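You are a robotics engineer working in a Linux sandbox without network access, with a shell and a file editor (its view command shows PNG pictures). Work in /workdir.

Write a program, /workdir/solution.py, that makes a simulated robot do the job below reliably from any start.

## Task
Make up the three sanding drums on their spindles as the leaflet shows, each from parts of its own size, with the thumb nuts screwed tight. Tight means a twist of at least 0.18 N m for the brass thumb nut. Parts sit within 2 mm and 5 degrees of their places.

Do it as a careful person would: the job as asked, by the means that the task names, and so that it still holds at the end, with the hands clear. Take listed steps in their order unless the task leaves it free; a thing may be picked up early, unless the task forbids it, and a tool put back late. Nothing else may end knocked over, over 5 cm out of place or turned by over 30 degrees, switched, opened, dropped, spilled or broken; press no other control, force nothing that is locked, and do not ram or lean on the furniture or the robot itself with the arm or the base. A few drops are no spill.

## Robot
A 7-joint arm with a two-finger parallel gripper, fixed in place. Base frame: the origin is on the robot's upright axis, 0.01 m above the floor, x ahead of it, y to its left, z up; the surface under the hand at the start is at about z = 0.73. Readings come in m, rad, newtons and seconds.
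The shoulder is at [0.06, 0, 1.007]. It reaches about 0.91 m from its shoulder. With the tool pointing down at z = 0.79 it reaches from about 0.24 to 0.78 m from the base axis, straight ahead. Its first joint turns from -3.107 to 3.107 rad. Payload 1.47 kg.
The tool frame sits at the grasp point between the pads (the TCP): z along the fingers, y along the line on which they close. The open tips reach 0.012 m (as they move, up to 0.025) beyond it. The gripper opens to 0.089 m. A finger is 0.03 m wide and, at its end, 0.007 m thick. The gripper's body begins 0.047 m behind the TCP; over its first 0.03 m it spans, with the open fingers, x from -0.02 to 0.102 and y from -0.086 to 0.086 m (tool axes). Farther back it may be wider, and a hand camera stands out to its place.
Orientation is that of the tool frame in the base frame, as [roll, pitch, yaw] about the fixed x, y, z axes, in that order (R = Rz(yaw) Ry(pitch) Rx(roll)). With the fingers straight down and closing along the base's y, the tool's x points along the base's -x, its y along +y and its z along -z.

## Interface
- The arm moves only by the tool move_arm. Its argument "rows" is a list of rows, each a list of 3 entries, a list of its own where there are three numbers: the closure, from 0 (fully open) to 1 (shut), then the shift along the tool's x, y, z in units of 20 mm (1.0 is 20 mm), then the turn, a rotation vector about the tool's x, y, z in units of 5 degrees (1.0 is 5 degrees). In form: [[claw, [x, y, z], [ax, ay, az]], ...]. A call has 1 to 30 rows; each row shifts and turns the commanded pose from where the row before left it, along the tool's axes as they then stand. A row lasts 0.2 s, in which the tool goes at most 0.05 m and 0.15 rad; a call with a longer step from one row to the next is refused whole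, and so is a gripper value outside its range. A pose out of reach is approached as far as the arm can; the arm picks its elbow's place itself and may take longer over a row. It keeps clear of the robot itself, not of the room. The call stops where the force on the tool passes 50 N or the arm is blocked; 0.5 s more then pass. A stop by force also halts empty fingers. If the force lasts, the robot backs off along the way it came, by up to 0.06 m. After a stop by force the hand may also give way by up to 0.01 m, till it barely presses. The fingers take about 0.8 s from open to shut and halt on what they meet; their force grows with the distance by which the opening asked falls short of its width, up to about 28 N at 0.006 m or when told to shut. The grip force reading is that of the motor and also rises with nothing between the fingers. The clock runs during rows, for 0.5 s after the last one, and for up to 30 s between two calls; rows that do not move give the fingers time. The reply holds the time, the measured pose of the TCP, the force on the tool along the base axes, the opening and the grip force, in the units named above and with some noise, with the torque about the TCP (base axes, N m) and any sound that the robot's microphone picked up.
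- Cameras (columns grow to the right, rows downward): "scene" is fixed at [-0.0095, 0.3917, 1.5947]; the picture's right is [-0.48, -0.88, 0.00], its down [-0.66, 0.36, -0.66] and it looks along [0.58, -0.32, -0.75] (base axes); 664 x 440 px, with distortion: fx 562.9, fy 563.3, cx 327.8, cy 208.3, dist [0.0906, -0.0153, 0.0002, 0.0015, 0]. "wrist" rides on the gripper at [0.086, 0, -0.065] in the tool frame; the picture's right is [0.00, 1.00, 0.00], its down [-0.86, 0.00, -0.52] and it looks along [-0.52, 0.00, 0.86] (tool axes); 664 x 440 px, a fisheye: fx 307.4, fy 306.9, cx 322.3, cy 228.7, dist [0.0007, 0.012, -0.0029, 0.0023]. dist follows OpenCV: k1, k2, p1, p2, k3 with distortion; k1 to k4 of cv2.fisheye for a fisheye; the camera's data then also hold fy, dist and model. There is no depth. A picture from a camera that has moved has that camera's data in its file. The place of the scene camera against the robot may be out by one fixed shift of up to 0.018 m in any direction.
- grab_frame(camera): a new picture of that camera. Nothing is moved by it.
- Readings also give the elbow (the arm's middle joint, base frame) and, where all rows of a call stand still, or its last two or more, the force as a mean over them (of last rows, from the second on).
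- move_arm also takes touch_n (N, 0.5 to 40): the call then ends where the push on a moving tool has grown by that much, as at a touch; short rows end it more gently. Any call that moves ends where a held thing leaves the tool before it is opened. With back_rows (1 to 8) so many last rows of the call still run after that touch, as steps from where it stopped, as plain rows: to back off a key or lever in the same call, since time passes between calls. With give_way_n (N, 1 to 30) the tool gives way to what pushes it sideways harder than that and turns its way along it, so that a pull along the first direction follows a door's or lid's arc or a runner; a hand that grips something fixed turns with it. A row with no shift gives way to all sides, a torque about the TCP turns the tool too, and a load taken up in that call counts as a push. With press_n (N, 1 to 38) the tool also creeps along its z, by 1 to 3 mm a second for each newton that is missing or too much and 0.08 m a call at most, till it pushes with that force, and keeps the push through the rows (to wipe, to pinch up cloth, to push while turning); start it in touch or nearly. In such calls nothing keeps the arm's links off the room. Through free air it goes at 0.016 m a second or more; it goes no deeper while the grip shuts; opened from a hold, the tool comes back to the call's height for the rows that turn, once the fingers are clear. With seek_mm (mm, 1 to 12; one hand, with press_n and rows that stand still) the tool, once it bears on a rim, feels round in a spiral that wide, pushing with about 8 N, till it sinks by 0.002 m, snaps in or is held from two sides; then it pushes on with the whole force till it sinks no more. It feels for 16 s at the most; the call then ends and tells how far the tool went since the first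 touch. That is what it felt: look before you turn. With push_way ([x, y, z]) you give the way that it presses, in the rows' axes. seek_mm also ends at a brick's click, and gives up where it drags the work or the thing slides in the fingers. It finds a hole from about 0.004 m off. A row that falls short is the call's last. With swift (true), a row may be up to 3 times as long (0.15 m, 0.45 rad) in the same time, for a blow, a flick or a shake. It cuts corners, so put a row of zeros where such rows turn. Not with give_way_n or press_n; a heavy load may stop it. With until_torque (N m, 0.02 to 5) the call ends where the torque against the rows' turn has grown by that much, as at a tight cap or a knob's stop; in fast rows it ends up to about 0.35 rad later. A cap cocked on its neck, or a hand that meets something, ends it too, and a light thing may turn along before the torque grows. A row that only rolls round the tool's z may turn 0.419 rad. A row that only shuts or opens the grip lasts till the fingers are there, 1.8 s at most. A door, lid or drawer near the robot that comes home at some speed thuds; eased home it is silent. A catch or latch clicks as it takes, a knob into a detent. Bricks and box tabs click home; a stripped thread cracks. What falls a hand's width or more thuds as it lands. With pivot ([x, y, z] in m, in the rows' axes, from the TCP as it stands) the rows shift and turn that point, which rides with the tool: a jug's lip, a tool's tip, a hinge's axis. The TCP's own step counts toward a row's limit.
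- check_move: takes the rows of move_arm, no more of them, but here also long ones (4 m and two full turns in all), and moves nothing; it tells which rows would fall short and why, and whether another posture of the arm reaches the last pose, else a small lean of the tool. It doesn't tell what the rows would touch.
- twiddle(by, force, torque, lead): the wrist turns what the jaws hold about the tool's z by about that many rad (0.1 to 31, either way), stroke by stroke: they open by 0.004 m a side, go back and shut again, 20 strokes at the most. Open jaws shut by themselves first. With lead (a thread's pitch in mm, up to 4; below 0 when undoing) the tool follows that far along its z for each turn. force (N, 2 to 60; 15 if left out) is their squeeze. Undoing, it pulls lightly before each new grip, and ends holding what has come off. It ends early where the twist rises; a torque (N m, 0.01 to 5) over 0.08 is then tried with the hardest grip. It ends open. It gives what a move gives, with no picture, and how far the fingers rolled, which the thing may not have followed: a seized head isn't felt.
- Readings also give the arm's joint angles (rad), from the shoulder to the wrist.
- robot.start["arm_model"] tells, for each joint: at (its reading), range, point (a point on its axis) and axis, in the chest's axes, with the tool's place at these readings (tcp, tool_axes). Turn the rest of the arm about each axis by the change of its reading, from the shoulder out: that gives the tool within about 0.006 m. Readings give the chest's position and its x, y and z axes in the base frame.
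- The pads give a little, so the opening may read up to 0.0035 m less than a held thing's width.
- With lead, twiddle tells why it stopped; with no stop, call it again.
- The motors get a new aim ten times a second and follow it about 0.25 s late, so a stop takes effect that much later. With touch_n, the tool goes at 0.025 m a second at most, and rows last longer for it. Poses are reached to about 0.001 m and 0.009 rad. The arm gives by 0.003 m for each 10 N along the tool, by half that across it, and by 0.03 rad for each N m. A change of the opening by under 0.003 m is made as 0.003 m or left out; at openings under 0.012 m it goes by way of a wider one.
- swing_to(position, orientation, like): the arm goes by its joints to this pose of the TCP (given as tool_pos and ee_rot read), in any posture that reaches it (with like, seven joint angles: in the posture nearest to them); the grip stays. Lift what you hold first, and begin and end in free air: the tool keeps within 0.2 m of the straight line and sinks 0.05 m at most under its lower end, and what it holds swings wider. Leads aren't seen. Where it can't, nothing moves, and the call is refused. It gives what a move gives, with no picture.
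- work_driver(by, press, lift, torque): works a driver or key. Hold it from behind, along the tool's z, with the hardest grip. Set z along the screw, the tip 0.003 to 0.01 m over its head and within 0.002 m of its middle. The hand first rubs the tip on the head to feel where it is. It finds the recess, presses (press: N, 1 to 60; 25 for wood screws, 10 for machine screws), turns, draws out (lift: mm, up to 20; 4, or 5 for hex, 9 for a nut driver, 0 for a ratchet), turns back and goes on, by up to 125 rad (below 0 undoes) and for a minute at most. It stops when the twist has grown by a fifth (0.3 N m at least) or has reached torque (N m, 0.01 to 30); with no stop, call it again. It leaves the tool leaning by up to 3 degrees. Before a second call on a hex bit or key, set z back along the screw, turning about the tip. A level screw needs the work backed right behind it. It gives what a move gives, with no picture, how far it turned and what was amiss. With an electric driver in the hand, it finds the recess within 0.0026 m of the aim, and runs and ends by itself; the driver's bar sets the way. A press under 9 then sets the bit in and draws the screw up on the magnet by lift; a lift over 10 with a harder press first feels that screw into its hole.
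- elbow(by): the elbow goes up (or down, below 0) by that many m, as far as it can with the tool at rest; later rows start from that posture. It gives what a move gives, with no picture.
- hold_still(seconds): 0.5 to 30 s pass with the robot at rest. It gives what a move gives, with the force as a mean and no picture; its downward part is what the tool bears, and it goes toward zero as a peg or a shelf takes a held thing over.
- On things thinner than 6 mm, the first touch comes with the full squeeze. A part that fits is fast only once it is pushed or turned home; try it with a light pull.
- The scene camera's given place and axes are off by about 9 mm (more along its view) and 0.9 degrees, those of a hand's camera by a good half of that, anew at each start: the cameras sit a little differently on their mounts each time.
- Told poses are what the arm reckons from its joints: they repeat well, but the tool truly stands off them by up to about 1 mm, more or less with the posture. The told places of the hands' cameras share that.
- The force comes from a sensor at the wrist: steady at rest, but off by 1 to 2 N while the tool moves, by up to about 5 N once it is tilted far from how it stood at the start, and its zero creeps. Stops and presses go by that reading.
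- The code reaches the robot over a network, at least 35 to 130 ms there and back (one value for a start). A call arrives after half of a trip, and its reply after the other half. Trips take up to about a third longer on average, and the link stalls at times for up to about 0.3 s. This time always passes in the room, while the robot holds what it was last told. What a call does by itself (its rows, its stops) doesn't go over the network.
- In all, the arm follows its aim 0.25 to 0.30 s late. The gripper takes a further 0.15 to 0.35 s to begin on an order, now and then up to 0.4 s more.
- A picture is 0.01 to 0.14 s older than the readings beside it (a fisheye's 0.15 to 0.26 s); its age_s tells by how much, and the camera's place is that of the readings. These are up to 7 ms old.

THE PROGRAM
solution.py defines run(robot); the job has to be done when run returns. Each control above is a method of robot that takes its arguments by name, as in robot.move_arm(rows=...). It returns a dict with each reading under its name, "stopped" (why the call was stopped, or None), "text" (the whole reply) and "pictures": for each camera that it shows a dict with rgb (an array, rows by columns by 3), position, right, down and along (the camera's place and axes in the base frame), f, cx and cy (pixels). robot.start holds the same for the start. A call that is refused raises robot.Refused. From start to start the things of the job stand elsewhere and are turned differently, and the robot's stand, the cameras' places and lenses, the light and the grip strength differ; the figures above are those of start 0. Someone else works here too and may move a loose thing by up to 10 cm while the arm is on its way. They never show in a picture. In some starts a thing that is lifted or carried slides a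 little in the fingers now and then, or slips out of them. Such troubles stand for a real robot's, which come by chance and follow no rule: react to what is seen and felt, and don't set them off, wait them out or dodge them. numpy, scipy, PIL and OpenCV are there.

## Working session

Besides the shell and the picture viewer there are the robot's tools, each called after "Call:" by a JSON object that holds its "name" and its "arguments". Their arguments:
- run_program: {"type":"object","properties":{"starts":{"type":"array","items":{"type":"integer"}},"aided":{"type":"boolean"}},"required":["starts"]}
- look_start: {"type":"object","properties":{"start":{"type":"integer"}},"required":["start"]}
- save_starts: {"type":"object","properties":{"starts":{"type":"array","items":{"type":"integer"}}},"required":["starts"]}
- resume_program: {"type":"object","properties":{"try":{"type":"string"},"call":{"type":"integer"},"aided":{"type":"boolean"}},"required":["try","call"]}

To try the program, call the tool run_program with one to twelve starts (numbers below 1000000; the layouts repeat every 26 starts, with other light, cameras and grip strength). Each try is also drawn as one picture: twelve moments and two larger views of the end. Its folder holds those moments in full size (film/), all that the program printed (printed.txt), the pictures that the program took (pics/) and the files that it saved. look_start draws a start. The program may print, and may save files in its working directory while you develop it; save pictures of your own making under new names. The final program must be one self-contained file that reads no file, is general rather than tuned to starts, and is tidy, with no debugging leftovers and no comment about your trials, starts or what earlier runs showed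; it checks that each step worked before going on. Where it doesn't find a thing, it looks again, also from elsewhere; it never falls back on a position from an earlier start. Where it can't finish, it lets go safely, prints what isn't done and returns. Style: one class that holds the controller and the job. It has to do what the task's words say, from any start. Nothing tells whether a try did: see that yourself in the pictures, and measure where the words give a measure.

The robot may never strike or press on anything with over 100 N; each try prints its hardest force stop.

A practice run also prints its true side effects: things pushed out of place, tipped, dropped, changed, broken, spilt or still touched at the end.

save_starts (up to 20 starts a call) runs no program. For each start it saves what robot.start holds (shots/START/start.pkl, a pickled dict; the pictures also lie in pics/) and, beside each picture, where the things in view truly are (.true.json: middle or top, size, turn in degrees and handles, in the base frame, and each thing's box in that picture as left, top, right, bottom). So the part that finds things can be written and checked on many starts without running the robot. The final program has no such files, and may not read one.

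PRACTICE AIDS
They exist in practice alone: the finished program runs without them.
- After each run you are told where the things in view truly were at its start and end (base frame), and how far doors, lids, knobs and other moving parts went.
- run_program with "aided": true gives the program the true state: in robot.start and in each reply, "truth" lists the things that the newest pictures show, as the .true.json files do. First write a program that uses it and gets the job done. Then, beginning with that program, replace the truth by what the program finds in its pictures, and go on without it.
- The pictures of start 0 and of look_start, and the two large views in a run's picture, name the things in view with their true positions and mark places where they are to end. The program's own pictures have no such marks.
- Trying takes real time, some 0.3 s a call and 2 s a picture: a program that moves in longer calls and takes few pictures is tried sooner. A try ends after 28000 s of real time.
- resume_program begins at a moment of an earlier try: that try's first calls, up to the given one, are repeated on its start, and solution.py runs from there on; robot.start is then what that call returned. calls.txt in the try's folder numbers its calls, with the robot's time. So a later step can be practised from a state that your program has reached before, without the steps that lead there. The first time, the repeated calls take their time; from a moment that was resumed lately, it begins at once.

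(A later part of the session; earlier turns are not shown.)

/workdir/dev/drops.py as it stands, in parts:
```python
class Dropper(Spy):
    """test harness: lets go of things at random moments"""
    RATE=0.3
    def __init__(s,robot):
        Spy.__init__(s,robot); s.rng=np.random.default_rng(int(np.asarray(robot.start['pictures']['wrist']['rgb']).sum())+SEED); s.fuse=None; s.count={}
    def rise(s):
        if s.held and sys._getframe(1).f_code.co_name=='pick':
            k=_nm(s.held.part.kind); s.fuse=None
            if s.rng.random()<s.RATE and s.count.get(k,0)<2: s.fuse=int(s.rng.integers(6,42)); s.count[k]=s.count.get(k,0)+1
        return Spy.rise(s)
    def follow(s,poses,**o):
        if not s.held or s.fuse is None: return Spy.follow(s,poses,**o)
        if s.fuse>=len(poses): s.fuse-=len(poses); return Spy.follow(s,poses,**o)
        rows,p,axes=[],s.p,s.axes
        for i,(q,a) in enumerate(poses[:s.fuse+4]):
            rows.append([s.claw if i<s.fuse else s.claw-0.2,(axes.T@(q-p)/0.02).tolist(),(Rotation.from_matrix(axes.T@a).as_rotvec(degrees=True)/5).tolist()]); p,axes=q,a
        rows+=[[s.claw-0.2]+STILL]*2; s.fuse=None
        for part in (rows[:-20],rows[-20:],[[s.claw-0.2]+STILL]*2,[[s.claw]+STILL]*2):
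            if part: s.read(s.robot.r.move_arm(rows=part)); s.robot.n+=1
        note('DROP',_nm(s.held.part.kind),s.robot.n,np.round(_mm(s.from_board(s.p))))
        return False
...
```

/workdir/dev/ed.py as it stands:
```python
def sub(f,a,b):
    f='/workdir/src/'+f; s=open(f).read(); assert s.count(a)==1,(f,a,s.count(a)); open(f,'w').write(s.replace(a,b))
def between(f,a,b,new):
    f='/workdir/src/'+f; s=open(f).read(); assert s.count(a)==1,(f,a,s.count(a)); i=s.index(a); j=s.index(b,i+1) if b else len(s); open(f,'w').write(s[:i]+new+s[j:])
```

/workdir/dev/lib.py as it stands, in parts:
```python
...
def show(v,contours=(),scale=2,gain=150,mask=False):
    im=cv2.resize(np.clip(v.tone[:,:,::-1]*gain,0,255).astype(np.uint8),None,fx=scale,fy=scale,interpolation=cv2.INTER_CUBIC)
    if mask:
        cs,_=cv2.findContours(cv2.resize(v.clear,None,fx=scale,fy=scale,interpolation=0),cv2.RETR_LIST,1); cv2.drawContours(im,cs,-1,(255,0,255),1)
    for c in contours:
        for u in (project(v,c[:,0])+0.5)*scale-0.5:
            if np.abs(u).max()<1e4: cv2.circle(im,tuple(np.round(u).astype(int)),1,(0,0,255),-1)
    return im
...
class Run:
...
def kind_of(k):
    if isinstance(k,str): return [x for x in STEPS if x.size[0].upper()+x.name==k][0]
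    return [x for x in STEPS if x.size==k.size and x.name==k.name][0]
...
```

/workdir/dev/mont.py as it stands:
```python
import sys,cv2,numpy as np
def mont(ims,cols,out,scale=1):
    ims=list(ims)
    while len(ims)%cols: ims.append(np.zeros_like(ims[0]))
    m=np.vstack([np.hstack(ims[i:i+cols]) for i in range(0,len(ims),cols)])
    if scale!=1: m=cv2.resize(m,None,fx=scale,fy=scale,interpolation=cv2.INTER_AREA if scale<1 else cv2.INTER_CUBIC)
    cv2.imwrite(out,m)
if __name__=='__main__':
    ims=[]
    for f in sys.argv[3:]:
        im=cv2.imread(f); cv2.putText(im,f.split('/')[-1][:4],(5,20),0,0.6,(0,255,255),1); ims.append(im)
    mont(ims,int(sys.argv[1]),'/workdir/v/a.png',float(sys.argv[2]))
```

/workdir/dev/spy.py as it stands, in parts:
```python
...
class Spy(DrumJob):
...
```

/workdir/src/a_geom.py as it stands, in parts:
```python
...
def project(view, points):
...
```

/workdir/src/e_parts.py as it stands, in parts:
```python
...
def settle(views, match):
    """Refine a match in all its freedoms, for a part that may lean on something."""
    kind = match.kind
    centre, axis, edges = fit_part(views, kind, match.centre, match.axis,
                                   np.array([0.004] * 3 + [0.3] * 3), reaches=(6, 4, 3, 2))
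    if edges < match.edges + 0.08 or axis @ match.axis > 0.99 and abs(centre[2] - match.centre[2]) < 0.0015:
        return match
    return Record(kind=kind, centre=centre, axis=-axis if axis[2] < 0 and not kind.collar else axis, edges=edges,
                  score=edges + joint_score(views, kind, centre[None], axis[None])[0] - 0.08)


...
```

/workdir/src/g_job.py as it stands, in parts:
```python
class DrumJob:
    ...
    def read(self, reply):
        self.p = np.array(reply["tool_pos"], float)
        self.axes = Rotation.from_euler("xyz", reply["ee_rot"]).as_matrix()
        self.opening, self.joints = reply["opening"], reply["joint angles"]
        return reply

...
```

Call:
{"name": "run_program", "arguments": {"starts": [27,29,31,32], "aided": true}}

```text
start 27: the program ran to its end; ended at 1781 s after 879 calls; force stops 0; side effects: none; picture: runs/021_start27/film.png
truly, at the start (base frame, m): small flange middle [0.644, 0.441, 0.746], turned -73.0 degrees; small rubber drum middle [0.646, 0.513, 0.764], turned -44.0 degrees; small sanding sleeve middle [0.53, -0.071, 0.764], turned -109.0 degrees; small washer middle [0.698, 0.22, 0.757], turned -77.0 degrees; medium flange middle [0.365, 0.31, 0.746], turned -176.0 degrees; medium rubber drum middle [0.681, 0.374, 0.764], turned -170.0 degrees; medium sanding sleeve middle [0.764, -0.074, 0.764], turned 94.0 degrees; medium washer middle [0.71, 0.163, 0.757], turned -82.0 degrees; large flange middle [0.45, 0.098, 0.746], turned 107.0 degrees; large rubber drum middle [0.531, 0.544, 0.764], turned -47.0 degrees; large sanding sleeve middle [0.667, -0.116, 0.764], turned 171.0 degrees; large washer middle [0.682, 0.288, 0.757], turned -77.0 degrees; brass thumb nut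 middle [0.688, -0.024, 0.749], turned -98.0 degrees; brass thumb nut middle [0.549, 0.379, 0.749], turned -135.0 degrees; brass thumb nut middle [0.78, -0.194, 0.749], turned 99.0 degrees
truly, at the end (base frame, m): small flange middle [0.578, 0.295, 0.768], turned -157.0 degrees; small rubber drum middle [0.578, 0.295, 0.795], turned -29.0 degrees; small sanding sleeve middle [0.578, 0.296, 0.795], turned -44.0 degrees; small washer middle [0.578, 0.295, 0.819], turned -127.0 degrees; medium flange middle [0.598, 0.207, 0.768], turned -152.0 degrees; medium rubber drum middle [0.599, 0.207, 0.795], turned 150.0 degrees; medium sanding sleeve middle [0.599, 0.207, 0.795], turned 158.0 degrees; medium washer middle [0.599, 0.208, 0.819], turned -111.0 degrees; large flange middle [0.62, 0.115, 0.768], turned 151.0 degrees; large rubber drum middle [0.62, 0.115, 0.795], turned -40.0 degrees; large sanding sleeve middle [0.621, 0.115, 0.795], turned -119.0 degrees; large washer middle [0.62, 0.115, 0.819], turned -121.0 degrees; brass thumb nut middle [0.598, 0.207, 0.828], turned -57.0 degrees; brass thumb nut middle [0.578, 0.295, 0.828], turned 171.0 degrees; brass thumb nut middle [0.62, 0.115, 0.828], turned 150.0 degrees
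                                                                                                                                                                                                                                                                                                                                                                                                                                                                                                                                                                                                                                                                                                                                                                                                                                                                                                                                                                                                                                                                                                                                                                                                                                                                                                                                                                                                                                                                                                                                                                                                                                                                                                                                                                                                                                                                                                                                                                                                            
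100 8: the held thing left the tool; th
100 heard: thud
pick failed Sflange 101
search Sflange True call 101 v 24 + 4 moved 3 at [-260.   16.  -18.] tilt 0 score 1.67 err (0.5, 0) cpu 1
DROP Mflange 169 [-5. -0. 92.]
201 10: it sank and bears again, or is 
DROP Sdrum 228 [-254.   10.   10.]
DROP Mdrum 300 [-168. -174.  138.]
not threaded Mdrum 300
search Mdrum True call 301 v 57 + 4 moved 169 at [-337. -182.    1.] tilt 0 score 1.75 err (0.4, 0) cpu 2
slide seen Swasher [-0.   0.  -1.2] 0 deg v 92
fitted 15 twists dz -0.3 0.22/28 0.22/28 0.24/28 0.26/28 cpu 33

start 29: the program ran to its end; ended at 1608 s after 753 calls; force stops 0; side effects: none; picture: runs/021_start29/film.png
truly, at the start (base frame, m): small flange middle [0.54, -0.071, 0.751], turned -52.0 degrees; small rubber drum middle [0.557, 0.091, 0.77], turned 76.0 degrees; small sanding sleeve middle [0.697, -0.513, 0.769], turned 41.0 degrees; small washer middle [0.744, -0.103, 0.762], turned -94.0 degrees; medium flange middle [0.417, 0.102, 0.751], turned 95.0 degrees; medium rubber drum middle [0.746, 0.062, 0.77], turned -115.0 degrees; medium sanding sleeve middle [0.675, -0.345, 0.769], turned -160.0 degrees; medium washer middle [0.743, -0.149, 0.762], turned -93.0 degrees; large flange middle [0.739, 0.147, 0.751], turned -79.0 degrees; large rubber drum middle [0.529, 0.241, 0.77], turned 41.0 degrees; large sanding sleeve middle [0.467, -0.176, 0.769], turned -133.0 degrees; large washer middle [0.751, -0.029, 0.762], turned -93.0 degrees; brass thumb nut middle [0.749, -0.384, 0.754], turned -49.0 degrees; brass thumb nut middle [0.627, -0.457, 0.754], turned -62.0 degrees; brass thumb nut middle [0.498, -0.343, 0.754], turned 46.0 degrees
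truly, at the end (base frame, m): small flange middle [0.65, 0.004, 0.773], turned 150.0 degrees; small rubber drum middle [0.651, 0.003, 0.801], turned 106.0 degrees; small sanding sleeve middle [0.651, 0.003, 0.8], turned 121.0 degrees; small washer middle [0.65, 0.004, 0.825], turned 39.0 degrees; medium flange middle [0.645, -0.086, 0.773], turned 132.0 degrees; medium rubber drum middle [0.644, -0.086, 0.801], turned -133.0 degrees; medium sanding sleeve middle [0.645, -0.086, 0.8], turned -89.0 degrees; medium washer middle [0.645, -0.086, 0.825], turned 42.0 degrees; large flange middle [0.638, -0.181, 0.773], turned -105.0 degrees; large rubber drum middle [0.638, -0.181, 0.801], turned 53.0 degrees; large sanding sleeve middle [0.639, -0.182, 0.8], turned -67.0 degrees; large washer middle [0.639, -0.181, 0.825], turned 42.0 degrees; brass thumb nut middle [0.638, -0.181, 0.834], turned 4.0 degrees; brass thumb nut middle [0.644, -0.087, 0.834], turned 6.0 degrees; brass thumb nut middle [0.65, 0.003, 0.834], turned 110.0 degrees
                                                                                                                                                                                                                                                                                                                                                                                                                                                                                                                                                                                                                                                                                                                                                                                                                                                                                                                                                                                                                                                                                                                                                                                                                                                                                                                                                                                                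                                                                                                                                                                                                                                                                                                                                                                                                                                                                                                                                                        
unconfirmed pick Mflange v 24 e 0.04 c 0.00 60
pick failed Mflange 105
search Mflange True call 105 v 25 + 4 moved 60 at [-137. -196.  -18.] tilt 0 score 1.72 err (1.0, 0) cpu 1
DROP Lflange 168 [-153. -118.  139.]
not threaded Lflange 168
search Lflange True call 169 v 37 + 4 moved 60 at [-184. -170.  -17.] tilt 1 score 1.67 err (0.7, 180) cpu 1
DROP Lflange 207 [90.  0. 85.]
DROP Mdrum 270 [ -4.   0. 102.]
DROP Snut 537 [-95.   0. 109.]
not threaded Snut 537
search Snut True call 538 v 98 + 4 moved 1 at [-95.  -0.  75.] tilt 0 score 1.58 err (0.6, 0) cpu 2
fitted 15 twists dz -0.3 0.32/9 0.28/10 0.26/7 cpu 33

start 31: the program ran to its end; ended at 1665 s after 777 calls; force stops 0; side effects: none; picture: runs/021_start31/film.png
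truly, at the start (base frame, m): small flange middle [0.707, 0.123, 0.751], turned -113.0 degrees; small rubber drum middle [0.614, 0.291, 0.77], turned -62.0 degrees; small sanding sleeve middle [0.483, -0.366, 0.769], turned 14.0 degrees; small washer middle [0.725, -0.106, 0.762], turned -103.0 degrees; medium flange middle [0.551, 0.212, 0.751], turned -70.0 degrees; medium rubber drum middle [0.532, 0.065, 0.77], turned -105.0 degrees; medium sanding sleeve middle [0.447, -0.151, 0.769], turned 21.0 degrees; medium washer middle [0.71, -0.17, 0.762], turned -103.0 degrees; large flange middle [0.817, 0.182, 0.751], turned -26.0 degrees; large rubber drum middle [0.496, -0.035, 0.77], turned -120.0 degrees; large sanding sleeve middle [0.632, -0.5, 0.769], turned -96.0 degrees; large washer middle [0.743, -0.028, 0.762], turned -106.0 degrees; brass thumb nut middle [0.622, -0.43, 0.754], turned -78.0 degrees; brass thumb nut middle [0.662, -0.352, 0.754], turned -101.0 degrees; brass thumb nut middle [0.536, -0.281, 0.754], turned 92.0 degrees; steel spacer middle [0.659, 0.372, 0.754], turned -103.0 degrees
truly, at the end (base frame, m): small flange middle [0.652, 0.014, 0.773], turned -95.0 degrees; small rubber drum middle [0.652, 0.014, 0.801], turned -61.0 degrees; small sanding sleeve middle [0.652, 0.014, 0.8], turned 88.0 degrees; small washer middle [0.651, 0.014, 0.825], turned -152.0 degrees; medium flange middle [0.63, -0.074, 0.773], turned -87.0 degrees; medium rubber drum middle [0.63, -0.074, 0.801], turned -115.0 degrees; medium sanding sleeve middle [0.631, -0.074, 0.8], turned 72.0 degrees; medium washer middle [0.63, -0.074, 0.825], turned -149.0 degrees; large flange middle [0.609, -0.166, 0.773], turned -3.0 degrees; large rubber drum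 middle [0.609, -0.166, 0.801], turned -94.0 degrees; large sanding sleeve middle [0.609, -0.166, 0.8], turned -26.0 degrees; large washer middle [0.608, -0.166, 0.825], turned -150.0 degrees; brass thumb nut middle [0.608, -0.166, 0.834], turned -29.0 degrees; brass thumb nut middle [0.63, -0.073, 0.834], turned -57.0 degrees; brass thumb nut middle [0.651, 0.014, 0.834], turned -179.0 degrees
                                                                                                                                                                                                                                                                                                                                                                                                                                                                                                                                                                                                                                                                                                                                                                                                                                                                                                                                                                                                                                                                                                                                                                                                                                                                                                                                                                                                                                                                                                                                                                                                                                                                                                                                                                                                            
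DROP Mdrum 231 [-5.  0. 92.]
DROP Ssleeve 285 [314. -75. 139.]
pick failed Ssleeve 286
search Ssleeve True call 286 v 54 + 4 moved 1 at [314. -77.   0.] tilt 0 score 1.43 err (1.3, 0) cpu 1
DROP Ssleeve 318 [ 246. -149.  140.]
not threaded Ssleeve 318
search Ssleeve True call 319 v 61 + 4 moved 26 at [ 270. -159.   -1.] tilt 0 score 1.37 err (1.6, 0) cpu 1
358 10: it sank and bears again, or is 
DROP Lsleeve 416 [387.  -5.  35.]
476 10: it sank and bears again, or is 
DROP Snut 563 [219. -43. 139.]
pick failed Snut 564
search Snut True call 564 v 101 + 4 moved 0 at [219. -44. -14.] tilt 1 score 1.43 err (2.0, 0) cpu 2
slipped Snut [ 1.6 -0.3 -1.2] 1 v 108
603 10: it sank and bears again, or is 
fitted 15 twists dz -1.4 0.32/17 0.33/12 0.29/7 cpu 34

start 32: the program ran to its end; ended at 1802 s after 878 calls; force stops 0; side effects: none; picture: runs/021_start32/film.png
truly, at the start (base frame, m): small flange middle [0.525, 0.228, 0.738], turned -156.0 degrees; small rubber drum middle [0.727, 0.178, 0.756], turned 30.0 degrees; small sanding sleeve middle [0.717, -0.305, 0.756], turned -85.0 degrees; small washer middle [0.681, -0.02, 0.749], turned -90.0 degrees; medium flange middle [0.454, 0.164, 0.738], turned 170.0 degrees; medium rubber drum middle [0.466, 0.097, 0.756], turned -150.0 degrees; medium sanding sleeve middle [0.651, -0.305, 0.756], turned 91.0 degrees; medium washer middle [0.681, -0.085, 0.749], turned -90.0 degrees; large flange middle [0.76, 0.389, 0.738], turned 94.0 degrees; large rubber drum middle [0.65, 0.268, 0.756], turned 102.0 degrees; large sanding sleeve middle [0.406, -0.183, 0.756], turned 14.0 degrees; large washer middle [0.681, 0.05, 0.749], turned -90.0 degrees; brass thumb nut middle [0.424, -0.011, 0.741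], turned 162.0 degrees; brass thumb nut middle [0.733, 0.123, 0.741], turned 103.0 degrees; brass thumb nut middle [0.639, -0.232, 0.741], turned -89.0 degrees; steel spacer middle [0.505, 0.429, 0.74], turned -90.0 degrees
truly, at the end (base frame, m): small flange middle [0.581, 0.08, 0.76], turned -134.0 degrees; small rubber drum middle [0.581, 0.08, 0.787], turned 145.0 degrees; small sanding sleeve middle [0.581, 0.08, 0.787], turned 170.0 degrees; medium flange middle [0.581, -0.011, 0.76], turned 147.0 degrees; medium rubber drum middle [0.581, -0.01, 0.787], turned -126.0 degrees; medium sanding sleeve middle [0.581, -0.01, 0.787], turned 163.0 degrees; medium washer middle [0.581, -0.011, 0.811], turned -118.0 degrees; large flange middle [0.58, -0.105, 0.76], turned 146.0 degrees; large rubber drum middle [0.58, -0.106, 0.787], turned 126.0 degrees; large sanding sleeve middle [0.58, -0.106, 0.787], turned 79.0 degrees; large washer middle [0.581, -0.105, 0.811], turned -134.0 degrees; brass thumb nut middle [0.581, -0.105, 0.82], turned -176.0 degrees; brass thumb nut middle [0.581, -0.01, 0.82], turned 75.0 degrees; brass thumb nut middle [0.581, 0.08, 0.82], turned -38.0 degrees
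                                                                                                                                                                                                                                                                                                                                                                                                                                                                                                                                                                                                                                                                                                                                                                                                                                                                                                                                                                                                                                                                                                                                                                                                                                                                                                                                                                                                                                                                                                                                                                                                                          
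DROP Lflange 144 [-361.   -0.   16.]
search Lflange True call 145 v 31 + 4 moved 2 at [-361.   -2.  -18.] tilt 0 score 1.78 err (1.1, 0) cpu 1
DROP Sdrum 207 [-192.  146.  138.]
pick failed Sdrum 208
search Sdrum True call 208 v 43 + 4 moved 3 at [-194.  144.    1.] tilt 0 score 1.59 err (0.7, 0) cpu 2
DROP Mdrum 276 [ -5.   0. 101.]
DROP Ssleeve 332 [338. -23. 138.]
search Ssleeve True call 333 v 65 + 4 moved 36 at [355.  15.  -7.] tilt 90 score 1.33 err (0.3, 90) cpu 1
362 8: the held thing left the tool; th
pick failed Ssleeve 363
search Ssleeve True call 363 v 72 + 4 moved 4 at [358.  14.  -7.] tilt 90 score 1.34 err (0.7, 90) cpu 1
511 10: it sank and bears again, or is 
DROP Mnut 700 [-138.  151.  138.]
pick failed Mnut 701
search Mnut True call 701 v 121 + 4 moved 2 at [-137.  151.  -14.] tilt 1 score 1.54 err (2.3, 0) cpu 3
slipped Mnut [ 1.4  0.4 -1.7] 0 v 128
fitted 15 twists dz 0.1 0.27/23 0.24/28 0.22/28 cpu 37
```

```bash
cd /workdir && for r in 021_start27 021_start31 021_start32 020_start17; do grep -B4 -A1 'stop.*it sank' runs/$r/printed.txt | cut -c1-230 | sed 's/stopped in row 10: it sank and bears again, or is held from two sides; the commanded pose is now the measured one/SEEK/'; done; cat > /tmp/t.py <<'E'
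exec(open('dev/lib.py').read())
R=Run('021_start29'); k=kind_of('Lflange'); ims=[]
for i in range(33,46):
    v=R[i]; T=[t for t in v.truth if t['name']=='large flange']
    if T and v.tag in('pick','fetch') and v.asks:
        c=np.array(T[0]['centre']); print(i,v.tag,T[0]['tilt']); u=(project(v,c)+0.5)*3; ims.append(cv2.getRectSubPix(show(v,[],3,170),(450,450),tuple(map(float,u))))
cv2.imwrite('/tmp/a.png',np.hstack(ims))
E
python3 /tmp/t.py
```

```text
  in hand: true-believed [-0.2  0.   0. ] 0 view 41
   stop 198 move_arm touch [0.6199, 0.1163, 0.8598] [-0.4, -1.2, 0.0] 0.0568
   stop 199 move_arm touch [0.62, 0.116, 0.8581] [-0.4, 0.0, -0.4] 0.0568
   stop 200 move_arm touch [0.6208, 0.1158, 0.8586] [-0.1, -0.4, -0.1] 0.0568
   stop 201 move_arm SEEK [0.619, 0.1153, 0.7909] [0.4, -0.9, 1.1] 0.0568
  thread_on Lflange True call 202 [-0.6 -0.4  5. ] 21.6
  in hand: true-believed [ 0.8  0.3 -1.2] 0 view 68
   stop 355 move_arm touch [0.6529, 0.0138, 0.8644] [0.1, -0.1, 0.2] 0.0285
   stop 356 move_arm touch [0.6534, 0.0142, 0.8634] [-0.2, 0.0, 0.0] 0.0285
   stop 357 move_arm touch [0.6523, 0.0139, 0.8333] [-0.4, -0.1, -0.3] 0.0285
   stop 358 move_arm SEEK [0.6536, 0.0146, 0.8186] [-0.8, -0.2, 0.9] 0.0291
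  thread_on Ssleeve True call 359 [ 1.1  0.7 -2.8] 12.7
--
  in hand: true-believed [ 0.6 -0.7  0.4] 0 view 86
   stop 473 move_arm touch [0.6528, 0.0132, 0.8637] [-1.0, 0.8, 0.8] 0.0205
   stop 474 move_arm touch [0.6526, 0.0138, 0.8626] [-0.2, 0.3, 0.1] 0.0205
   stop 475 move_arm touch [0.6529, 0.0138, 0.8626] [-0.4, 0.0, 0.4] 0.0205
   stop 476 move_arm SEEK [0.6516, 0.0138, 0.849] [-0.4, 0.3, 1.7] 0.0205
  thread_on Swasher True call 477 [-0.5  0.1  5.5] 26.9
--
!! slipped Snut [ 1.6 -0.3 -1.2] 1 v 108
   stop 600 move_arm touch [0.6519, 0.0132, 0.8711] [-0.7, 0.0, 0.8] 0.0253
   stop 601 move_arm touch [0.6518, 0.0135, 0.8707] [-0.4, 0.1, 0.2] 0.0253
   stop 602 move_arm touch [0.6521, 0.0134, 0.8704] [-0.3, 0.3, 0.0] 0.0253
   stop 603 move_arm SEEK [0.6505, 0.0132, 0.8621] [0.2, 0.0, 1.0] 0.025
  thread_on Snut True call 604 [-1.1 -0.2  4.7] 26.5
  in hand: true-believed [ 0.2 -0.3 -1. ] 0 view 95
   stop 508 move_arm touch [0.5815, -0.1055, 0.8486] [0.2, 0.0, 0.6] 0.0536
   stop 509 move_arm touch [0.5817, -0.1054, 0.8481] [-0.2, -0.1, 0.8] 0.0536
   stop 510 move_arm touch [0.5817, -0.1057, 0.8474] [0.2, 0.2, 1.2] 0.0533
   stop 511 move_arm SEEK [0.5825, -0.1044, 0.7943] [0.2, 0.9, 1.4] 0.0541
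  thread_on Lsleeve True call 512 [ 1.4  1.2 -2.9] 9.3
!! slide seen Swasher [-1.7  0.  -0. ] 2 deg v 76
   stop 409 move_arm touch [0.6266, 0.034, 0.8472] [-0.6, 0.1, -0.3] 0.0204
   stop 410 move_arm touch [0.6269, 0.0341, 0.8469] [-0.2, 0.3, -0.3] 0.0204
   stop 411 move_arm touch [0.6272, 0.0339, 0.8462] [-0.6, 0.5, -0.4] 0.0204
   stop 412 move_arm SEEK [0.6258, 0.0339, 0.8342] [-0.5, -0.1, 1.0] 0.0204
  thread_on Swasher True call 413 [-1.3 -0.5  6. ] 22.8
34 fetch 0
35 pick 0
41 fetch 180
42 pick 180
```

View /tmp/a.png

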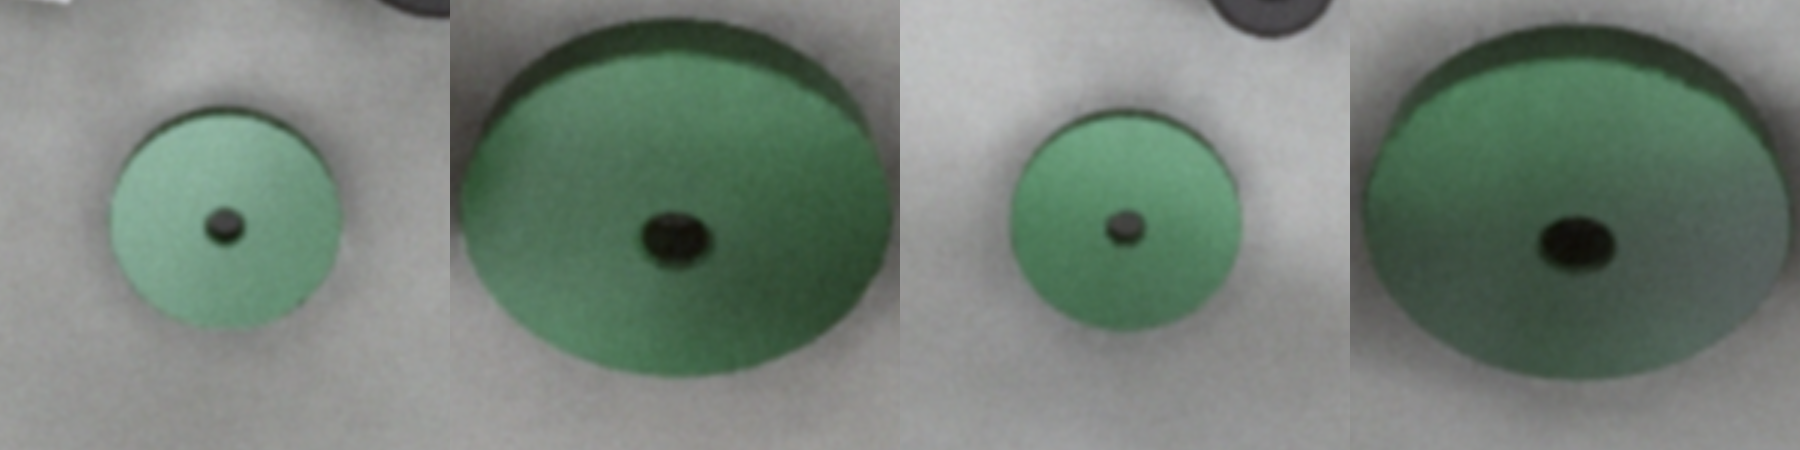

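```bash
cd /workdir && python3 - <<'E'
import sys; sys.path.insert(0,'dev')
from ed import *
sub('e_parts.py',"abs(centre[2] - match.centre[2]) < 0.0015:","abs(centre[2] - match.centre[2]) < 0.0035:")
s=open('dev/drops.py').read()
s=s.replace("RATE=0.3","RATE=0.4").replace("s.fuse=int(s.rng.integers(6,42));","s.fuse=s.rng.uniform(0.1,0.85);")
s=s.replace("        if s.fuse>=len(poses): s.fuse-=len(poses); return Spy.follow(s,poses,**o)\n","        if sys._getframe(1).f_code.co_name!='travel': return Spy.follow(s,poses,**o)\n        s.fuse=max(int(s.fuse*len(poses))-1,0)\n")
open('dev/drops.py','w').write(s)
E
cat src/*.py dev/spy.py dev/drops.py > solution.py
```

```text
(no output)
```

Call:
{"name": "run_program", "arguments": {"starts": [33,35,39,40], "aided": true}}

```text
start 33: the program ran to its end; ended at 1582 s after 936 calls; force stops 0; side effects: none; picture: runs/022_start33/film.png
truly, at the start (base frame, m): small flange middle [0.553, 0.001, 0.735], turned -99.0 degrees; small rubber drum middle [0.833, -0.049, 0.753], turned -177.0 degrees; small sanding sleeve middle [0.516, -0.651, 0.753], turned -169.0 degrees; small washer middle [0.657, -0.313, 0.746], turned -127.0 degrees; medium flange middle [0.472, -0.068, 0.735], turned 34.0 degrees; medium rubber drum middle [0.446, -0.189, 0.753], turned 74.0 degrees; medium sanding sleeve middle [0.454, -0.493, 0.753], turned -96.0 degrees; medium washer middle [0.615, -0.366, 0.746], turned -129.0 degrees; large flange middle [0.766, -0.082, 0.735], turned 135.0 degrees; large rubber drum middle [0.733, 0.05, 0.753], turned -19.0 degrees; large sanding sleeve middle [0.368, -0.242, 0.753], turned 81.0 degrees; large washer middle [0.704, -0.253, 0.746], turned -130.0 degrees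; brass thumb nut middle [0.345, -0.456, 0.738], turned -168.0 degrees; brass thumb nut middle [0.507, -0.444, 0.738], turned -15.0 degrees; brass thumb nut middle [0.236, -0.447, 0.738], turned 164.0 degrees; sanding drum leaflet middle [0.789, -0.439, 0.863], turned -125.0 degrees
truly, at the end (base frame, m): small flange middle [0.637, -0.173, 0.757], turned -100.0 degrees; small rubber drum middle [0.7, -0.042, 0.743], turned -65.0 degrees; small sanding sleeve middle [0.516, -0.651, 0.753], turned -169.0 degrees; small washer middle [0.657, -0.313, 0.746], turned -127.0 degrees; medium flange middle [0.583, -0.245, 0.757], turned 44.0 degrees; medium rubber drum middle [0.396, -0.106, 0.753], turned 70.0 degrees; medium sanding sleeve middle [0.454, -0.493, 0.753], turned -96.0 degrees; medium washer middle [0.615, -0.366, 0.746], turned -129.0 degrees; large flange middle [0.526, -0.32, 0.757], turned -172.0 degrees; large rubber drum middle [0.733, 0.05, 0.753], turned -19.0 degrees; large sanding sleeve middle [0.368, -0.242, 0.753], turned 81.0 degrees; large washer middle [0.704, -0.253, 0.746], turned -130.0 degrees; brass thumb nut middle [0.345, -0.456, 0.738], turned -168.0 degrees; brass thumb nut middle [0.507, -0.444, 0.738], turned -15.0 degrees; brass thumb nut middle [0.236, -0.447, 0.738], turned 164.0 degrees
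                                                                                                                                                                                                                                                                                                                                                                                                                                                                                                                                                                                                                                                                                                                                                                                                                                                                                                                                                                                                                                                                                                                                                                                                                                                                                                                                                                                                                                                                                                                           
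nfirmed fetch Lflange v 102 e 0.07 c 0.50 4
search Lflange True call 434 v 103 + 4 moved 0 at [   2. -110.  -18.] tilt 0 score 1.59 err (5.5, 0) cpu 1
slipped Lflange [-5.4  0.   0. ] 2 v 110
slide seen Lflange [-0.7  0.   1.7] -3 deg v 110
474 10: it sank and bears again, or is 
search Lflange True call 485 v 113 + 4 moved 2 at [90.  2.  4.] tilt 0 score 1.76 err (6.4, 0) cpu 1
513 6: the held thing left the tool; th
pick failed Sdrum 514
search Sdrum True call 514 v 120 + 4 moved 39 at [-334.  116.   -9.] tilt 90 score 1.33 err (6.3, 90) cpu 2
DROP Sdrum 545 [-240.  -25.  142.]
search Sdrum True call 546 v 127 + 4 moved 14 at [-242.   -6.   -9.] tilt 90 score 1.36 err (5.2, 90) cpu 1
unconfirmed fetch Sdrum v 134 e 0.30 c 0.48 7
search Sdrum True call 587 v 135 + 4 moved 6 at [-238.  -28.   -9.] tilt 90 score 1.28 err (5.0, 90) cpu 1
unconfirmed fetch Sdrum v 139 e 0.11 c 0.11 5
search Sdrum True call 606 v 140 + 4 moved 0 at [-238.  -28.   -9.] tilt 90 score 1.26 err (5.2, 90) cpu 1
fitted 3 twists dz -4.7 cpu 45

start 35: the program ran to its end; ended at 2987 s after 1768 calls; force stops 0; side effects: none; picture: runs/022_start35/film.png
truly, at the start (base frame, m): small flange middle [0.578, 0.264, 0.739], turned 56.0 degrees; small rubber drum middle [0.554, 0.054, 0.758], turned 55.0 degrees; small sanding sleeve middle [0.664, -0.381, 0.757], turned -56.0 degrees; small washer middle [0.726, -0.101, 0.75], turned -101.0 degrees; medium flange middle [0.811, 0.25, 0.739], turned -132.0 degrees; medium rubber drum middle [0.454, 0.002, 0.758], turned -126.0 degrees; medium sanding sleeve middle [0.478, -0.287, 0.757], turned 68.0 degrees; medium washer middle [0.713, -0.164, 0.75], turned -101.0 degrees; large flange middle [0.746, 0.106, 0.739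], turned 56.0 degrees; large rubber drum middle [0.545, 0.345, 0.758], turned -124.0 degrees; large sanding sleeve middle [0.44, -0.207, 0.757], turned -108.0 degrees; large washer middle [0.74, -0.032, 0.75], turned -101.0 degrees; brass thumb nut middle [0.542, 0.001, 0.742], turned 52.0 degrees; brass thumb nut middle [0.484, -0.462, 0.742], turned -131.0 degrees; brass thumb nut middle [0.527, -0.084, 0.742], turned 55.0 degrees; steel spacer middle [0.641, 0.375, 0.742], turned -101.0 degrees
truly, at the end (base frame, m): small flange middle [0.648, 0.017, 0.761], turned 70.0 degrees; small rubber drum middle [0.039, -0.167, 0.058], turned -64.0 degrees; small sanding sleeve middle [0.664, -0.381, 0.757], turned -56.0 degrees; small washer middle [0.726, -0.101, 0.75], turned -101.0 degrees; medium flange middle [0.63, -0.072, 0.761], turned -73.0 degrees; medium rubber drum middle [0.454, 0.002, 0.758], turned -126.0 degrees; medium sanding sleeve middle [0.478, -0.287, 0.757], turned 68.0 degrees; medium washer middle [0.713, -0.164, 0.75], turned -101.0 degrees; large flange middle [0.612, -0.165, 0.761], turned 74.0 degrees; large rubber drum middle [0.545, 0.345, 0.758], turned -124.0 degrees; large sanding sleeve middle [0.44, -0.207, 0.757], turned -108.0 degrees; large washer middle [0.74, -0.032, 0.75], turned -101.0 degrees; brass thumb nut middle [0.542, 0.001, 0.742], turned 52.0 degrees; brass thumb nut middle [0.484, -0.462, 0.742], turned -131.0 degrees; brass thumb nut middle [0.527, -0.084, 0.742], turned 55.0 degrees; steel spacer middle [0.641, 0.375, 0.742], turned -101.0 degrees
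                                                                                                                                                                                                                                                                                                                                                                                                                                                                                                                                                                                                                                                                                                                                                                                                                                                                                                                                                                                                                                                                                                                                                                                                                                                                                                                                                                                                                                                                                                                          
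re 1.11 err (718.4, 90) cpu 2
unconfirmed fetch Sdrum v 211 e 0.23 c 0.01 718
search Sdrum True call 790 v 212 + 59 moved 203 at [  68. -227.   86.] tilt 0 score 1.05 err (866.4, 90) cpu 107
unconfirmed fetch Sdrum v 271 e 0.21 c 0.00 866
search Sdrum True call 973 v 272 + 21 moved 128 at [ -35. -302.   85.] tilt 90 score 1.10 err (861.3, 90) cpu 38
unconfirmed fetch Sdrum v 293 e 0.23 c 0.00 861
search Sdrum True call 1041 v 294 + 46 moved 216 at [ 173. -358.   85.] tilt 90 score 1.06 err (811.8, 90) cpu 71
unconfirmed fetch Sdrum v 340 e 0.20 c 0.00 812
search Sdrum True call 1185 v 341 + 59 moved 182 at [  46. -227.   67.] tilt 90 score 1.05 err (852.6, 90) cpu 110
unconfirmed fetch Sdrum v 400 e 0.36 c -0.10 853
search Sdrum True call 1368 v 401 + 63 moved 1 at [  45. -226.   67.] tilt 90 score 1.05 err (853.1, 90) cpu 109
unconfirmed fetch Sdrum v 464 e 0.29 c 0.00 853
search Sdrum False call 1565 v 465 + 67 moved 0 at [  45. -226.   67.] tilt 90 score 0.00 err (853.1, 90) cpu 119
fitted 3 twists dz -4.8 cpu 731

start 39: the program ran to its end; ended at 1881 s after 1236 calls; force stops 1, the hardest at 54 N; side effects: none; picture: runs/022_start39/film.png
truly, at the start (base frame, m): small flange middle [0.705, 0.191, 0.753], turned 176.0 degrees; small rubber drum middle [0.561, 0.401, 0.772], turned -132.0 degrees; small sanding sleeve middle [0.681, -0.212, 0.771], turned 95.0 degrees; small washer middle [0.692, 0.04, 0.764], turned -91.0 degrees; medium flange middle [0.688, 0.348, 0.753], turned -100.0 degrees; medium rubber drum middle [0.441, -0.061, 0.772], turned -37.0 degrees; medium sanding sleeve middle [0.446, -0.202, 0.771], turned -2.0 degrees; medium washer middle [0.692, -0.025, 0.764], turned -91.0 degrees; large flange middle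 [0.456, 0.226, 0.753], turned -106.0 degrees; large rubber drum middle [0.577, 0.278, 0.772], turned 83.0 degrees; large sanding sleeve middle [0.363, -0.149, 0.771], turned 92.0 degrees; large washer middle [0.693, 0.11, 0.764], turned -91.0 degrees; brass thumb nut middle [0.801, -0.279, 0.756], turned 1.0 degrees; brass thumb nut middle [0.572, -0.131, 0.756], turned -28.0 degrees; brass thumb nut middle [0.703, -0.124, 0.756], turned 88.0 degrees
truly, at the end (base frame, m): small flange middle [0.593, 0.141, 0.775], turned 174.0 degrees; small rubber drum middle [0.593, 0.141, 0.803], turned -125.0 degrees; small sanding sleeve middle [0.593, 0.141, 0.802], turned 30.0 degrees; small washer middle [0.594, 0.141, 0.827], turned -131.0 degrees; medium flange middle [0.592, 0.051, 0.775], turned -63.0 degrees; medium rubber drum middle [0.592, 0.051, 0.803], turned 166.0 degrees; medium sanding sleeve middle [0.592, 0.052, 0.802], turned -13.0 degrees; medium washer middle [0.649, -0.019, 0.761], turned 24.0 degrees; large flange middle [0.592, -0.044, 0.775], turned -86.0 degrees; large rubber drum middle [0.592, -0.044, 0.803], turned 101.0 degrees; large sanding sleeve middle [0.592, -0.043, 0.802], turned -97.0 degrees; large washer middle [0.693, 0.11, 0.764], turned -91.0 degrees; brass thumb nut middle [0.801, -0.279, 0.756], turned 1.0 degrees; brass thumb nut middle [0.572, -0.131, 0.756], turned -28.0 degrees; brass thumb nut middle [0.703, -0.124, 0.756], turned 88.0 degrees; steel spacer middle [0.523, 0.492, 0.756], turned -91.0 degrees
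                                                                                                                                                                                                                                                                                                                                                                                                                                                                                                                                                                                                                                                                                                                                                                                                                                                                                                                                                                                                                                                                                                                                                                                                                                                                                                                                                                                                                                                                                                                          
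err (0.4, 90) cpu 1
DROP Msleeve 570 [ 286. -195.  141.]
search Msleeve True call 571 v 114 + 4 moved 64 at [ 310. -249.   -1.] tilt 90 score 1.45 err (1.5, 90) cpu 1
DROP Lsleeve 656 [ 89. -15. 141.]
not threaded Lsleeve 656
search Lsleeve True call 657 v 129 + 4 moved 135 at [  37. -140.    6.] tilt 90 score 1.48 err (1.2, 90) cpu 1
DROP Lsleeve 711 [ 84. -92. 141.]
not threaded Lsleeve 711
search Lsleeve True call 712 v 139 + 4 moved 51 at [134. -93.   6.] tilt 90 score 1.48 err (1.2, 90) cpu 1
DROP Mwasher 825 [  2.  10. 141.]
not threaded Mwasher 825
search Mwasher True call 826 v 159 + 67 moved 366 at [ 97. 363.  59.] tilt 42 score 1.05 err (315.3, 136) cpu 24
tight Mwasher -30.9
tight Mwasher -30.9
tight Mwasher -30.9
tight Mwasher -30.9
1030 20: the force on the tool passed it
off target 1035 [  7.8   1.2 -18.8] 2.6 [-1.147, 0.07, 0.963, 2.234, -0.028, 0.513, -0.016]
search Mwasher False call 1033 v 227 + 67 moved 0 at [ 97. 363.  59.] tilt 42 score 0.00 err (315.3, 136) cpu 20
fitted 10 twists dz -3.1 cpu 80

start 40: the program ran to its end; ended at 2284 s after 1181 calls; force stops 0; side effects: none; picture: runs/022_start40/film.png
truly, at the start (base frame, m): small flange middle [0.471, 0.002, 0.753], turned 79.0 degrees; small rubber drum middle [0.677, 0.081, 0.771], turned -156.0 degrees; small sanding sleeve middle [0.418, -0.404, 0.771], turned -140.0 degrees; small washer middle [0.678, -0.062, 0.764], turned -96.0 degrees; medium flange middle [0.548, 0.218, 0.753], turned 78.0 degrees; medium rubber drum middle [0.73, 0.142, 0.771], turned 1.0 degrees; medium sanding sleeve middle [0.65, -0.38, 0.771], turned 158.0 degrees; medium washer middle [0.673, -0.126, 0.764], turned -97.0 degrees; large flange middle [0.47, -0.196, 0.753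], turned 165.0 degrees; large rubber drum middle [0.764, 0.278, 0.771], turned 45.0 degrees; large sanding sleeve middle [0.456, -0.274, 0.771], turned -18.0 degrees; large washer middle [0.686, 0.007, 0.764], turned -96.0 degrees; brass thumb nut middle [0.471, -0.106, 0.756], turned -89.0 degrees; brass thumb nut middle [0.656, -0.239, 0.756], turned -152.0 degrees; brass thumb nut middle [0.573, -0.341, 0.756], turned 39.0 degrees
truly, at the end (base frame, m): small flange middle [0.589, 0.047, 0.775], turned -30.0 degrees; small rubber drum middle [0.59, 0.048, 0.802], turned -21.0 degrees; small sanding sleeve middle [0.59, 0.048, 0.802], turned -35.0 degrees; small washer middle [0.59, 0.047, 0.827], turned -144.0 degrees; medium flange middle [0.58, -0.042, 0.775], turned 118.0 degrees; medium rubber drum middle [0.58, -0.042, 0.802], turned 18.0 degrees; medium sanding sleeve middle [0.58, -0.042, 0.802], turned -148.0 degrees; medium washer middle [0.58, -0.041, 0.827], turned -138.0 degrees; large rubber drum middle [0.57, -0.136, 0.802], turned 149.0 degrees; large sanding sleeve middle [0.57, -0.136, 0.802], turned 59.0 degrees; large washer middle [0.569, -0.136, 0.827], turned 147.0 degrees; brass thumb nut middle [0.58, -0.042, 0.836], turned 100.0 degrees; brass thumb nut middle [0.589, 0.048, 0.836], turned -106.0 degrees; brass thumb nut middle [0.57, -0.136, 0.836], turned 110.0 degrees
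                                                                                                                                                                                                                                                                                                                                                                                                                                                                                                                                                                                                                                                                                                                                                                                                                                                                                                                                                                                                                                                                                                                                                                                                                                                                                                                                                                                                                                                                                                   
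 -7.] tilt 90 score 1.50 err None cpu 1
DROP Ssleeve 583 [390. -89. 138.]
search Ssleeve True call 584 v 114 + 4 moved 7 at [384. -88.  -7.] tilt 90 score 1.32 err None cpu 1
DROP Msleeve 668 [   7. -109.  141.]
not threaded Msleeve 668
search Msleeve True call 669 v 129 + 4 moved 25 at [   6. -134.   -1.] tilt 90 score 1.47 err None cpu 1
DROP Msleeve 722 [  -2. -112.  139.]
not threaded Msleeve 722
search Msleeve True call 723 v 139 + 4 moved 19 at [  -6. -131.    0.] tilt 0 score 1.32 err None cpu 0
870 6: the held thing left the tool; th
pick failed Lwasher 871
search Lwasher True call 871 v 166 + 4 moved 1 at [-66. 100.  -6.] tilt 0 score 1.97 err (0.2, 0) cpu 1
DROP Lwasher 905 [ 53.  27. 139.]
not threaded Lwasher 905
search Lwasher True call 906 v 173 + 4 moved 16 at [40. 37.  2.] tilt 0 score 1.91 err (0.1, 0) cpu 1
DROP Lnut 1111 [ 180. -147.  140.]
not threaded Lnut 1111
search Lnut True call 1112 v 197 + 4 moved 21 at [ 197. -157.  -12.] tilt 0 score 1.46 err (0.6, 0) cpu 1
fitted 15 twists dz -0.7 0.27/26 0.32/10 0.28/2 cpu 43
```

```bash
cd /workdir; for r in runs/016* runs/020* runs/021* runs/022*; do echo $r $(grep -m1 '^calibrate' $r/printed.txt | sed 's/array//g; s/np.float64//') $(grep -m1 '^felt' $r/printed.txt| cut -c1-12); done; sed -n 1,40p runs/022_start33/printed.txt | cut -c1-180
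```

```text
runs/016_start12 calibrate (([ 0.5665, -0.1892, 0.7678, -1.7649]), ([ 0.0061, 0.003 , -0.0036, -0.0069, -0.0001, 0.0062]), (0.7872409326424871))
runs/016_start20 calibrate (([ 0.4471, -0.4418, 0.7675, -2.5145]), ([ 0.0032, 0.0011, 0.008 , 0.0033, -0.0038, -0.0006]), (0.7953546767106089))
runs/016_start24 calibrate (([ 0.3954, -0.5138, 0.7684, -2.4877]), ([0.0013, 0.0018, 0.0012, 0.0009, 0.0067, 0.0086]), (0.8002958579881657))
runs/016_start4 calibrate (([ 0.6128, 0.0525, 0.7666, -1.5484]), ([ 0.0047, 0. , -0.0052, 0.0015, 0.0025, -0.0022]), (0.7765380937201147))
runs/020_start15 calibrate (([ 0.6156, -0.005 , 0.7557, -1.7227]), ([-0.0005, 0.0001, 0.0065, -0.0001, 0.0036, -0.0093]), (0.817860584645037))
runs/020_start17 calibrate (([ 0.616 , -0.061 , 0.7544, -1.6768]), ([-0.0009, 0.0005, -0.005 , 0.0023, 0.0044, 0.0023]), (0.7854879594423321))
runs/020_start20 calibrate (([ 0.4471, -0.4418, 0.7678, -2.5144]), ([ 0.0032, 0.0012, 0.0077, 0.0032, -0.0035, -0.0008]), (0.7948960302457467))
runs/020_start21 calibrate (([ 0.6301, -0.041 , 0.7653, -1.8048]), ([ 0.0005, 0.0056, 0.0094, 0.0013, -0.004 , 0.0032]), (0.7693044033184429))
runs/020_start22 calibrate (([ 0.6339, 0.1851, 0.7599, -1.4263]), ([ 0.0009, 0.0001, -0.0075, 0.0051, 0.0055, 0.0016]), (0.777876631079478))
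runs/021_start27 calibrate (([ 0.5991, 0.2027, 0.7633, -1.3428]), ([ 0.0013, 0.0035, -0.0045, -0.0072, -0.0013, -0. ]), (0.823219814241486)) felt -0.0003
runs/021_start29 calibrate (([ 0.644 , -0.0921, 0.7681, -1.6341]), ([0.0037, 0.0007, 0.0087, 0.0022, 0.0003, 0.0056]), (0.8064110622250157)) felt -0.0003
runs/021_start31 calibrate (([ 0.6297, -0.0791, 0.7705, -1.8056]), ([ 0.0012, 0.0028, -0.0053, -0.0034, -0.0004, 0.0038]), (0.7747235387045813)) felt -0.0013
runs/021_start32 calibrate (([ 0.5805, -0.0156, 0.7547, -1.57 ]), ([ 0.0035, -0.0002, -0.0038, -0.0007, 0.0028, -0.0013]), (0.7971983444762815)) felt 6.78923
runs/022_start33 calibrate (([ 0.5837, -0.2514, 0.7568, -2.2183]), ([-0.0006, -0.001 , -0.003 , -0.0055, -0.0087, -0.0036]), (0.4944478716841456)) felt -0.0047
runs/022_start35 calibrate (([ 0.6353, -0.0774, 0.7617, -1.7669]), ([-0.0005, -0.0005, -0.0016, -0.0051, 0.0039, -0.002 ]), (0.4395878863565407)) felt -0.0048
runs/022_start39 calibrate (([ 0.5931, 0.0456, 0.7742, -1.5827]), ([ 0.0021, 0.0067, -0.0102, -0.0001, 0.0087, -0.0106]), (0.7817242492734905)) felt -0.0030
runs/022_start40 calibrate (([ 0.5797, -0.0466, 0.7711, -1.6765]), ([-0.0011, -0.0003, 0.0027, 0.0071, 0.0007, 0.0054]), (0.7919574609504819)) felt -0.0007
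calibrate (array([ 0.5837, -0.2514,  0.7568, -2.2183]), array([-0.0006, -0.001 , -0.003 , -0.0055, -0.0087, -0.0036]), np.float64(0.4944478716841456))
!! calibration 0.4944478716841456
   stop 61 move_arm touch [0.6145, -0.2111, 0.7775] [0.0, 0.1, 0.7] 0.0204
   stop 62 move_arm touch [0.6147, -0.2112, 0.7774] [0.0, 0.1, 0.7] 0.0204
felt -0.00474597627671236
!! search Mdrum True call 64 v 18 + 4 moved 2 at [  33. -142.    1.] tilt 0 score 1.43 err (6.0, 0) cpu 2
!! off target 82 [-47.2  87.    2.6] 0.4 [-3.058, -1.005, 1.592, 1.861, 1.258, 1.121, -0.716]
!! off target 85 [-173.9   -4.4    2.6] 12.9 [-3.06, -1.005, 1.597, 1.852, 1.257, 1.122, -0.716]
!! search Ssleeve True call 77 v 22 + 4 moved 2 at [363. 193.  -0.] tilt 1 score 1.73 err (7.6, 0) cpu 1
!! search Msleeve True call 90 v 26 + 4 moved 1 at [273.  47.   0.] tilt 0 score 1.45 err (5.6, 0) cpu 0
!! search Lsleeve True call 103 v 30 + 4 moved 3 at [ 124. -173.    0.] tilt 0 score 1.11 err (5.3, 0) cpu 0
!! search Swasher True call 116 v 34 + 4 moved 0 at [  5. 101.  -6.] tilt 0 score 1.90 err (5.8, 0) cpu 1
!! search Mwasher True call 129 v 38 + 4 moved 1 at [ 73. 100.  -6.] tilt 0 score 1.94 err (5.9, 0) cpu 1
!! search Lnut True call 142 v 42 + 4 moved 2 at [202.  61. -12.] tilt 0 score 1.42 err (6.3, 0) cpu 3
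Sflange [ 0.5589 -0.0032  0.7345] 0.36 1.16
Mflange [ 0.4788 -0.0668  0.7345] 0.30 1.13
!! weak Mflange 1.13
Lflange [ 0.7711 -0.0859  0.7345] 0.30 1.20
Sdrum [ 0.8398 -0.0507  0.753 ] 0.55 1.24
Mdrum [ 0.451  -0.1924  0.753 ] 0.63 1.43
Ldrum [0.7386 0.0492 0.753 ] 0.61 1.37
Ssleeve [ 0.5189 -0.6579  0.7515] 0.95 1.73
Msleeve [ 0.4568 -0.4978  0.7525] 0.76 1.45
Lsleeve [ 0.3715 -0.246   0.7525] 0.58 1.11
!! weak Lsleeve 1.11
Swasher [ 0.6616 -0.3165  0.7455] 0.95 1.90
Mwasher [ 0.6192 -0.3701  0.7455] 0.98 1.94
Lwasher [ 0.7083 -0.2572  0.7455] 0.32 1.11
!! weak Lwasher 1.11
Snut [ 0.2392 -0.4515  0.7399] 0.51 1.37
Mnut [ 0.3492 -0.4602  0.7399] 0.37 1.15
!! weak Mnut 1.15
Lnut [ 0.5105 -0.4492  0.7399] 0.49 1.42
 plan Sflange [ 0.5589 -0.0032  0.7345] [-0.  0.  1.] r 0.499 side 0 tilt 0 lean 0 gap 20.0 width 31 margin 8 square True stretch 0.423 cpu 0.1
  confirm fetch Sflange view 46 call 160 True edges 1.00 colour 0.97 shift [1.1 2.5] err [ 6.9 -1.7 -0.5]
  confirm pick Sflange view 47 call 163 True edges 0.87 colour 0.85 shift [-0.4  0. ] err [ 6.5 -1.7 -0.5]
  pick Sflange True call 171 [-1.124, 0.476, 1.248, 2.014, -0.534, 1.035, 0.387] 0.0308
   stop 172 move_arm stopped in row 10: the held thing left the tool; the commanded pose is now the measured one [0.563, -0.1519, 0.8944] [0.5, -0.5, 0.1] 0.0232
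!! 172 heard: thud
  thread_on Sflange False call 172 [-78.2  23.9 115.7] 0.1
```

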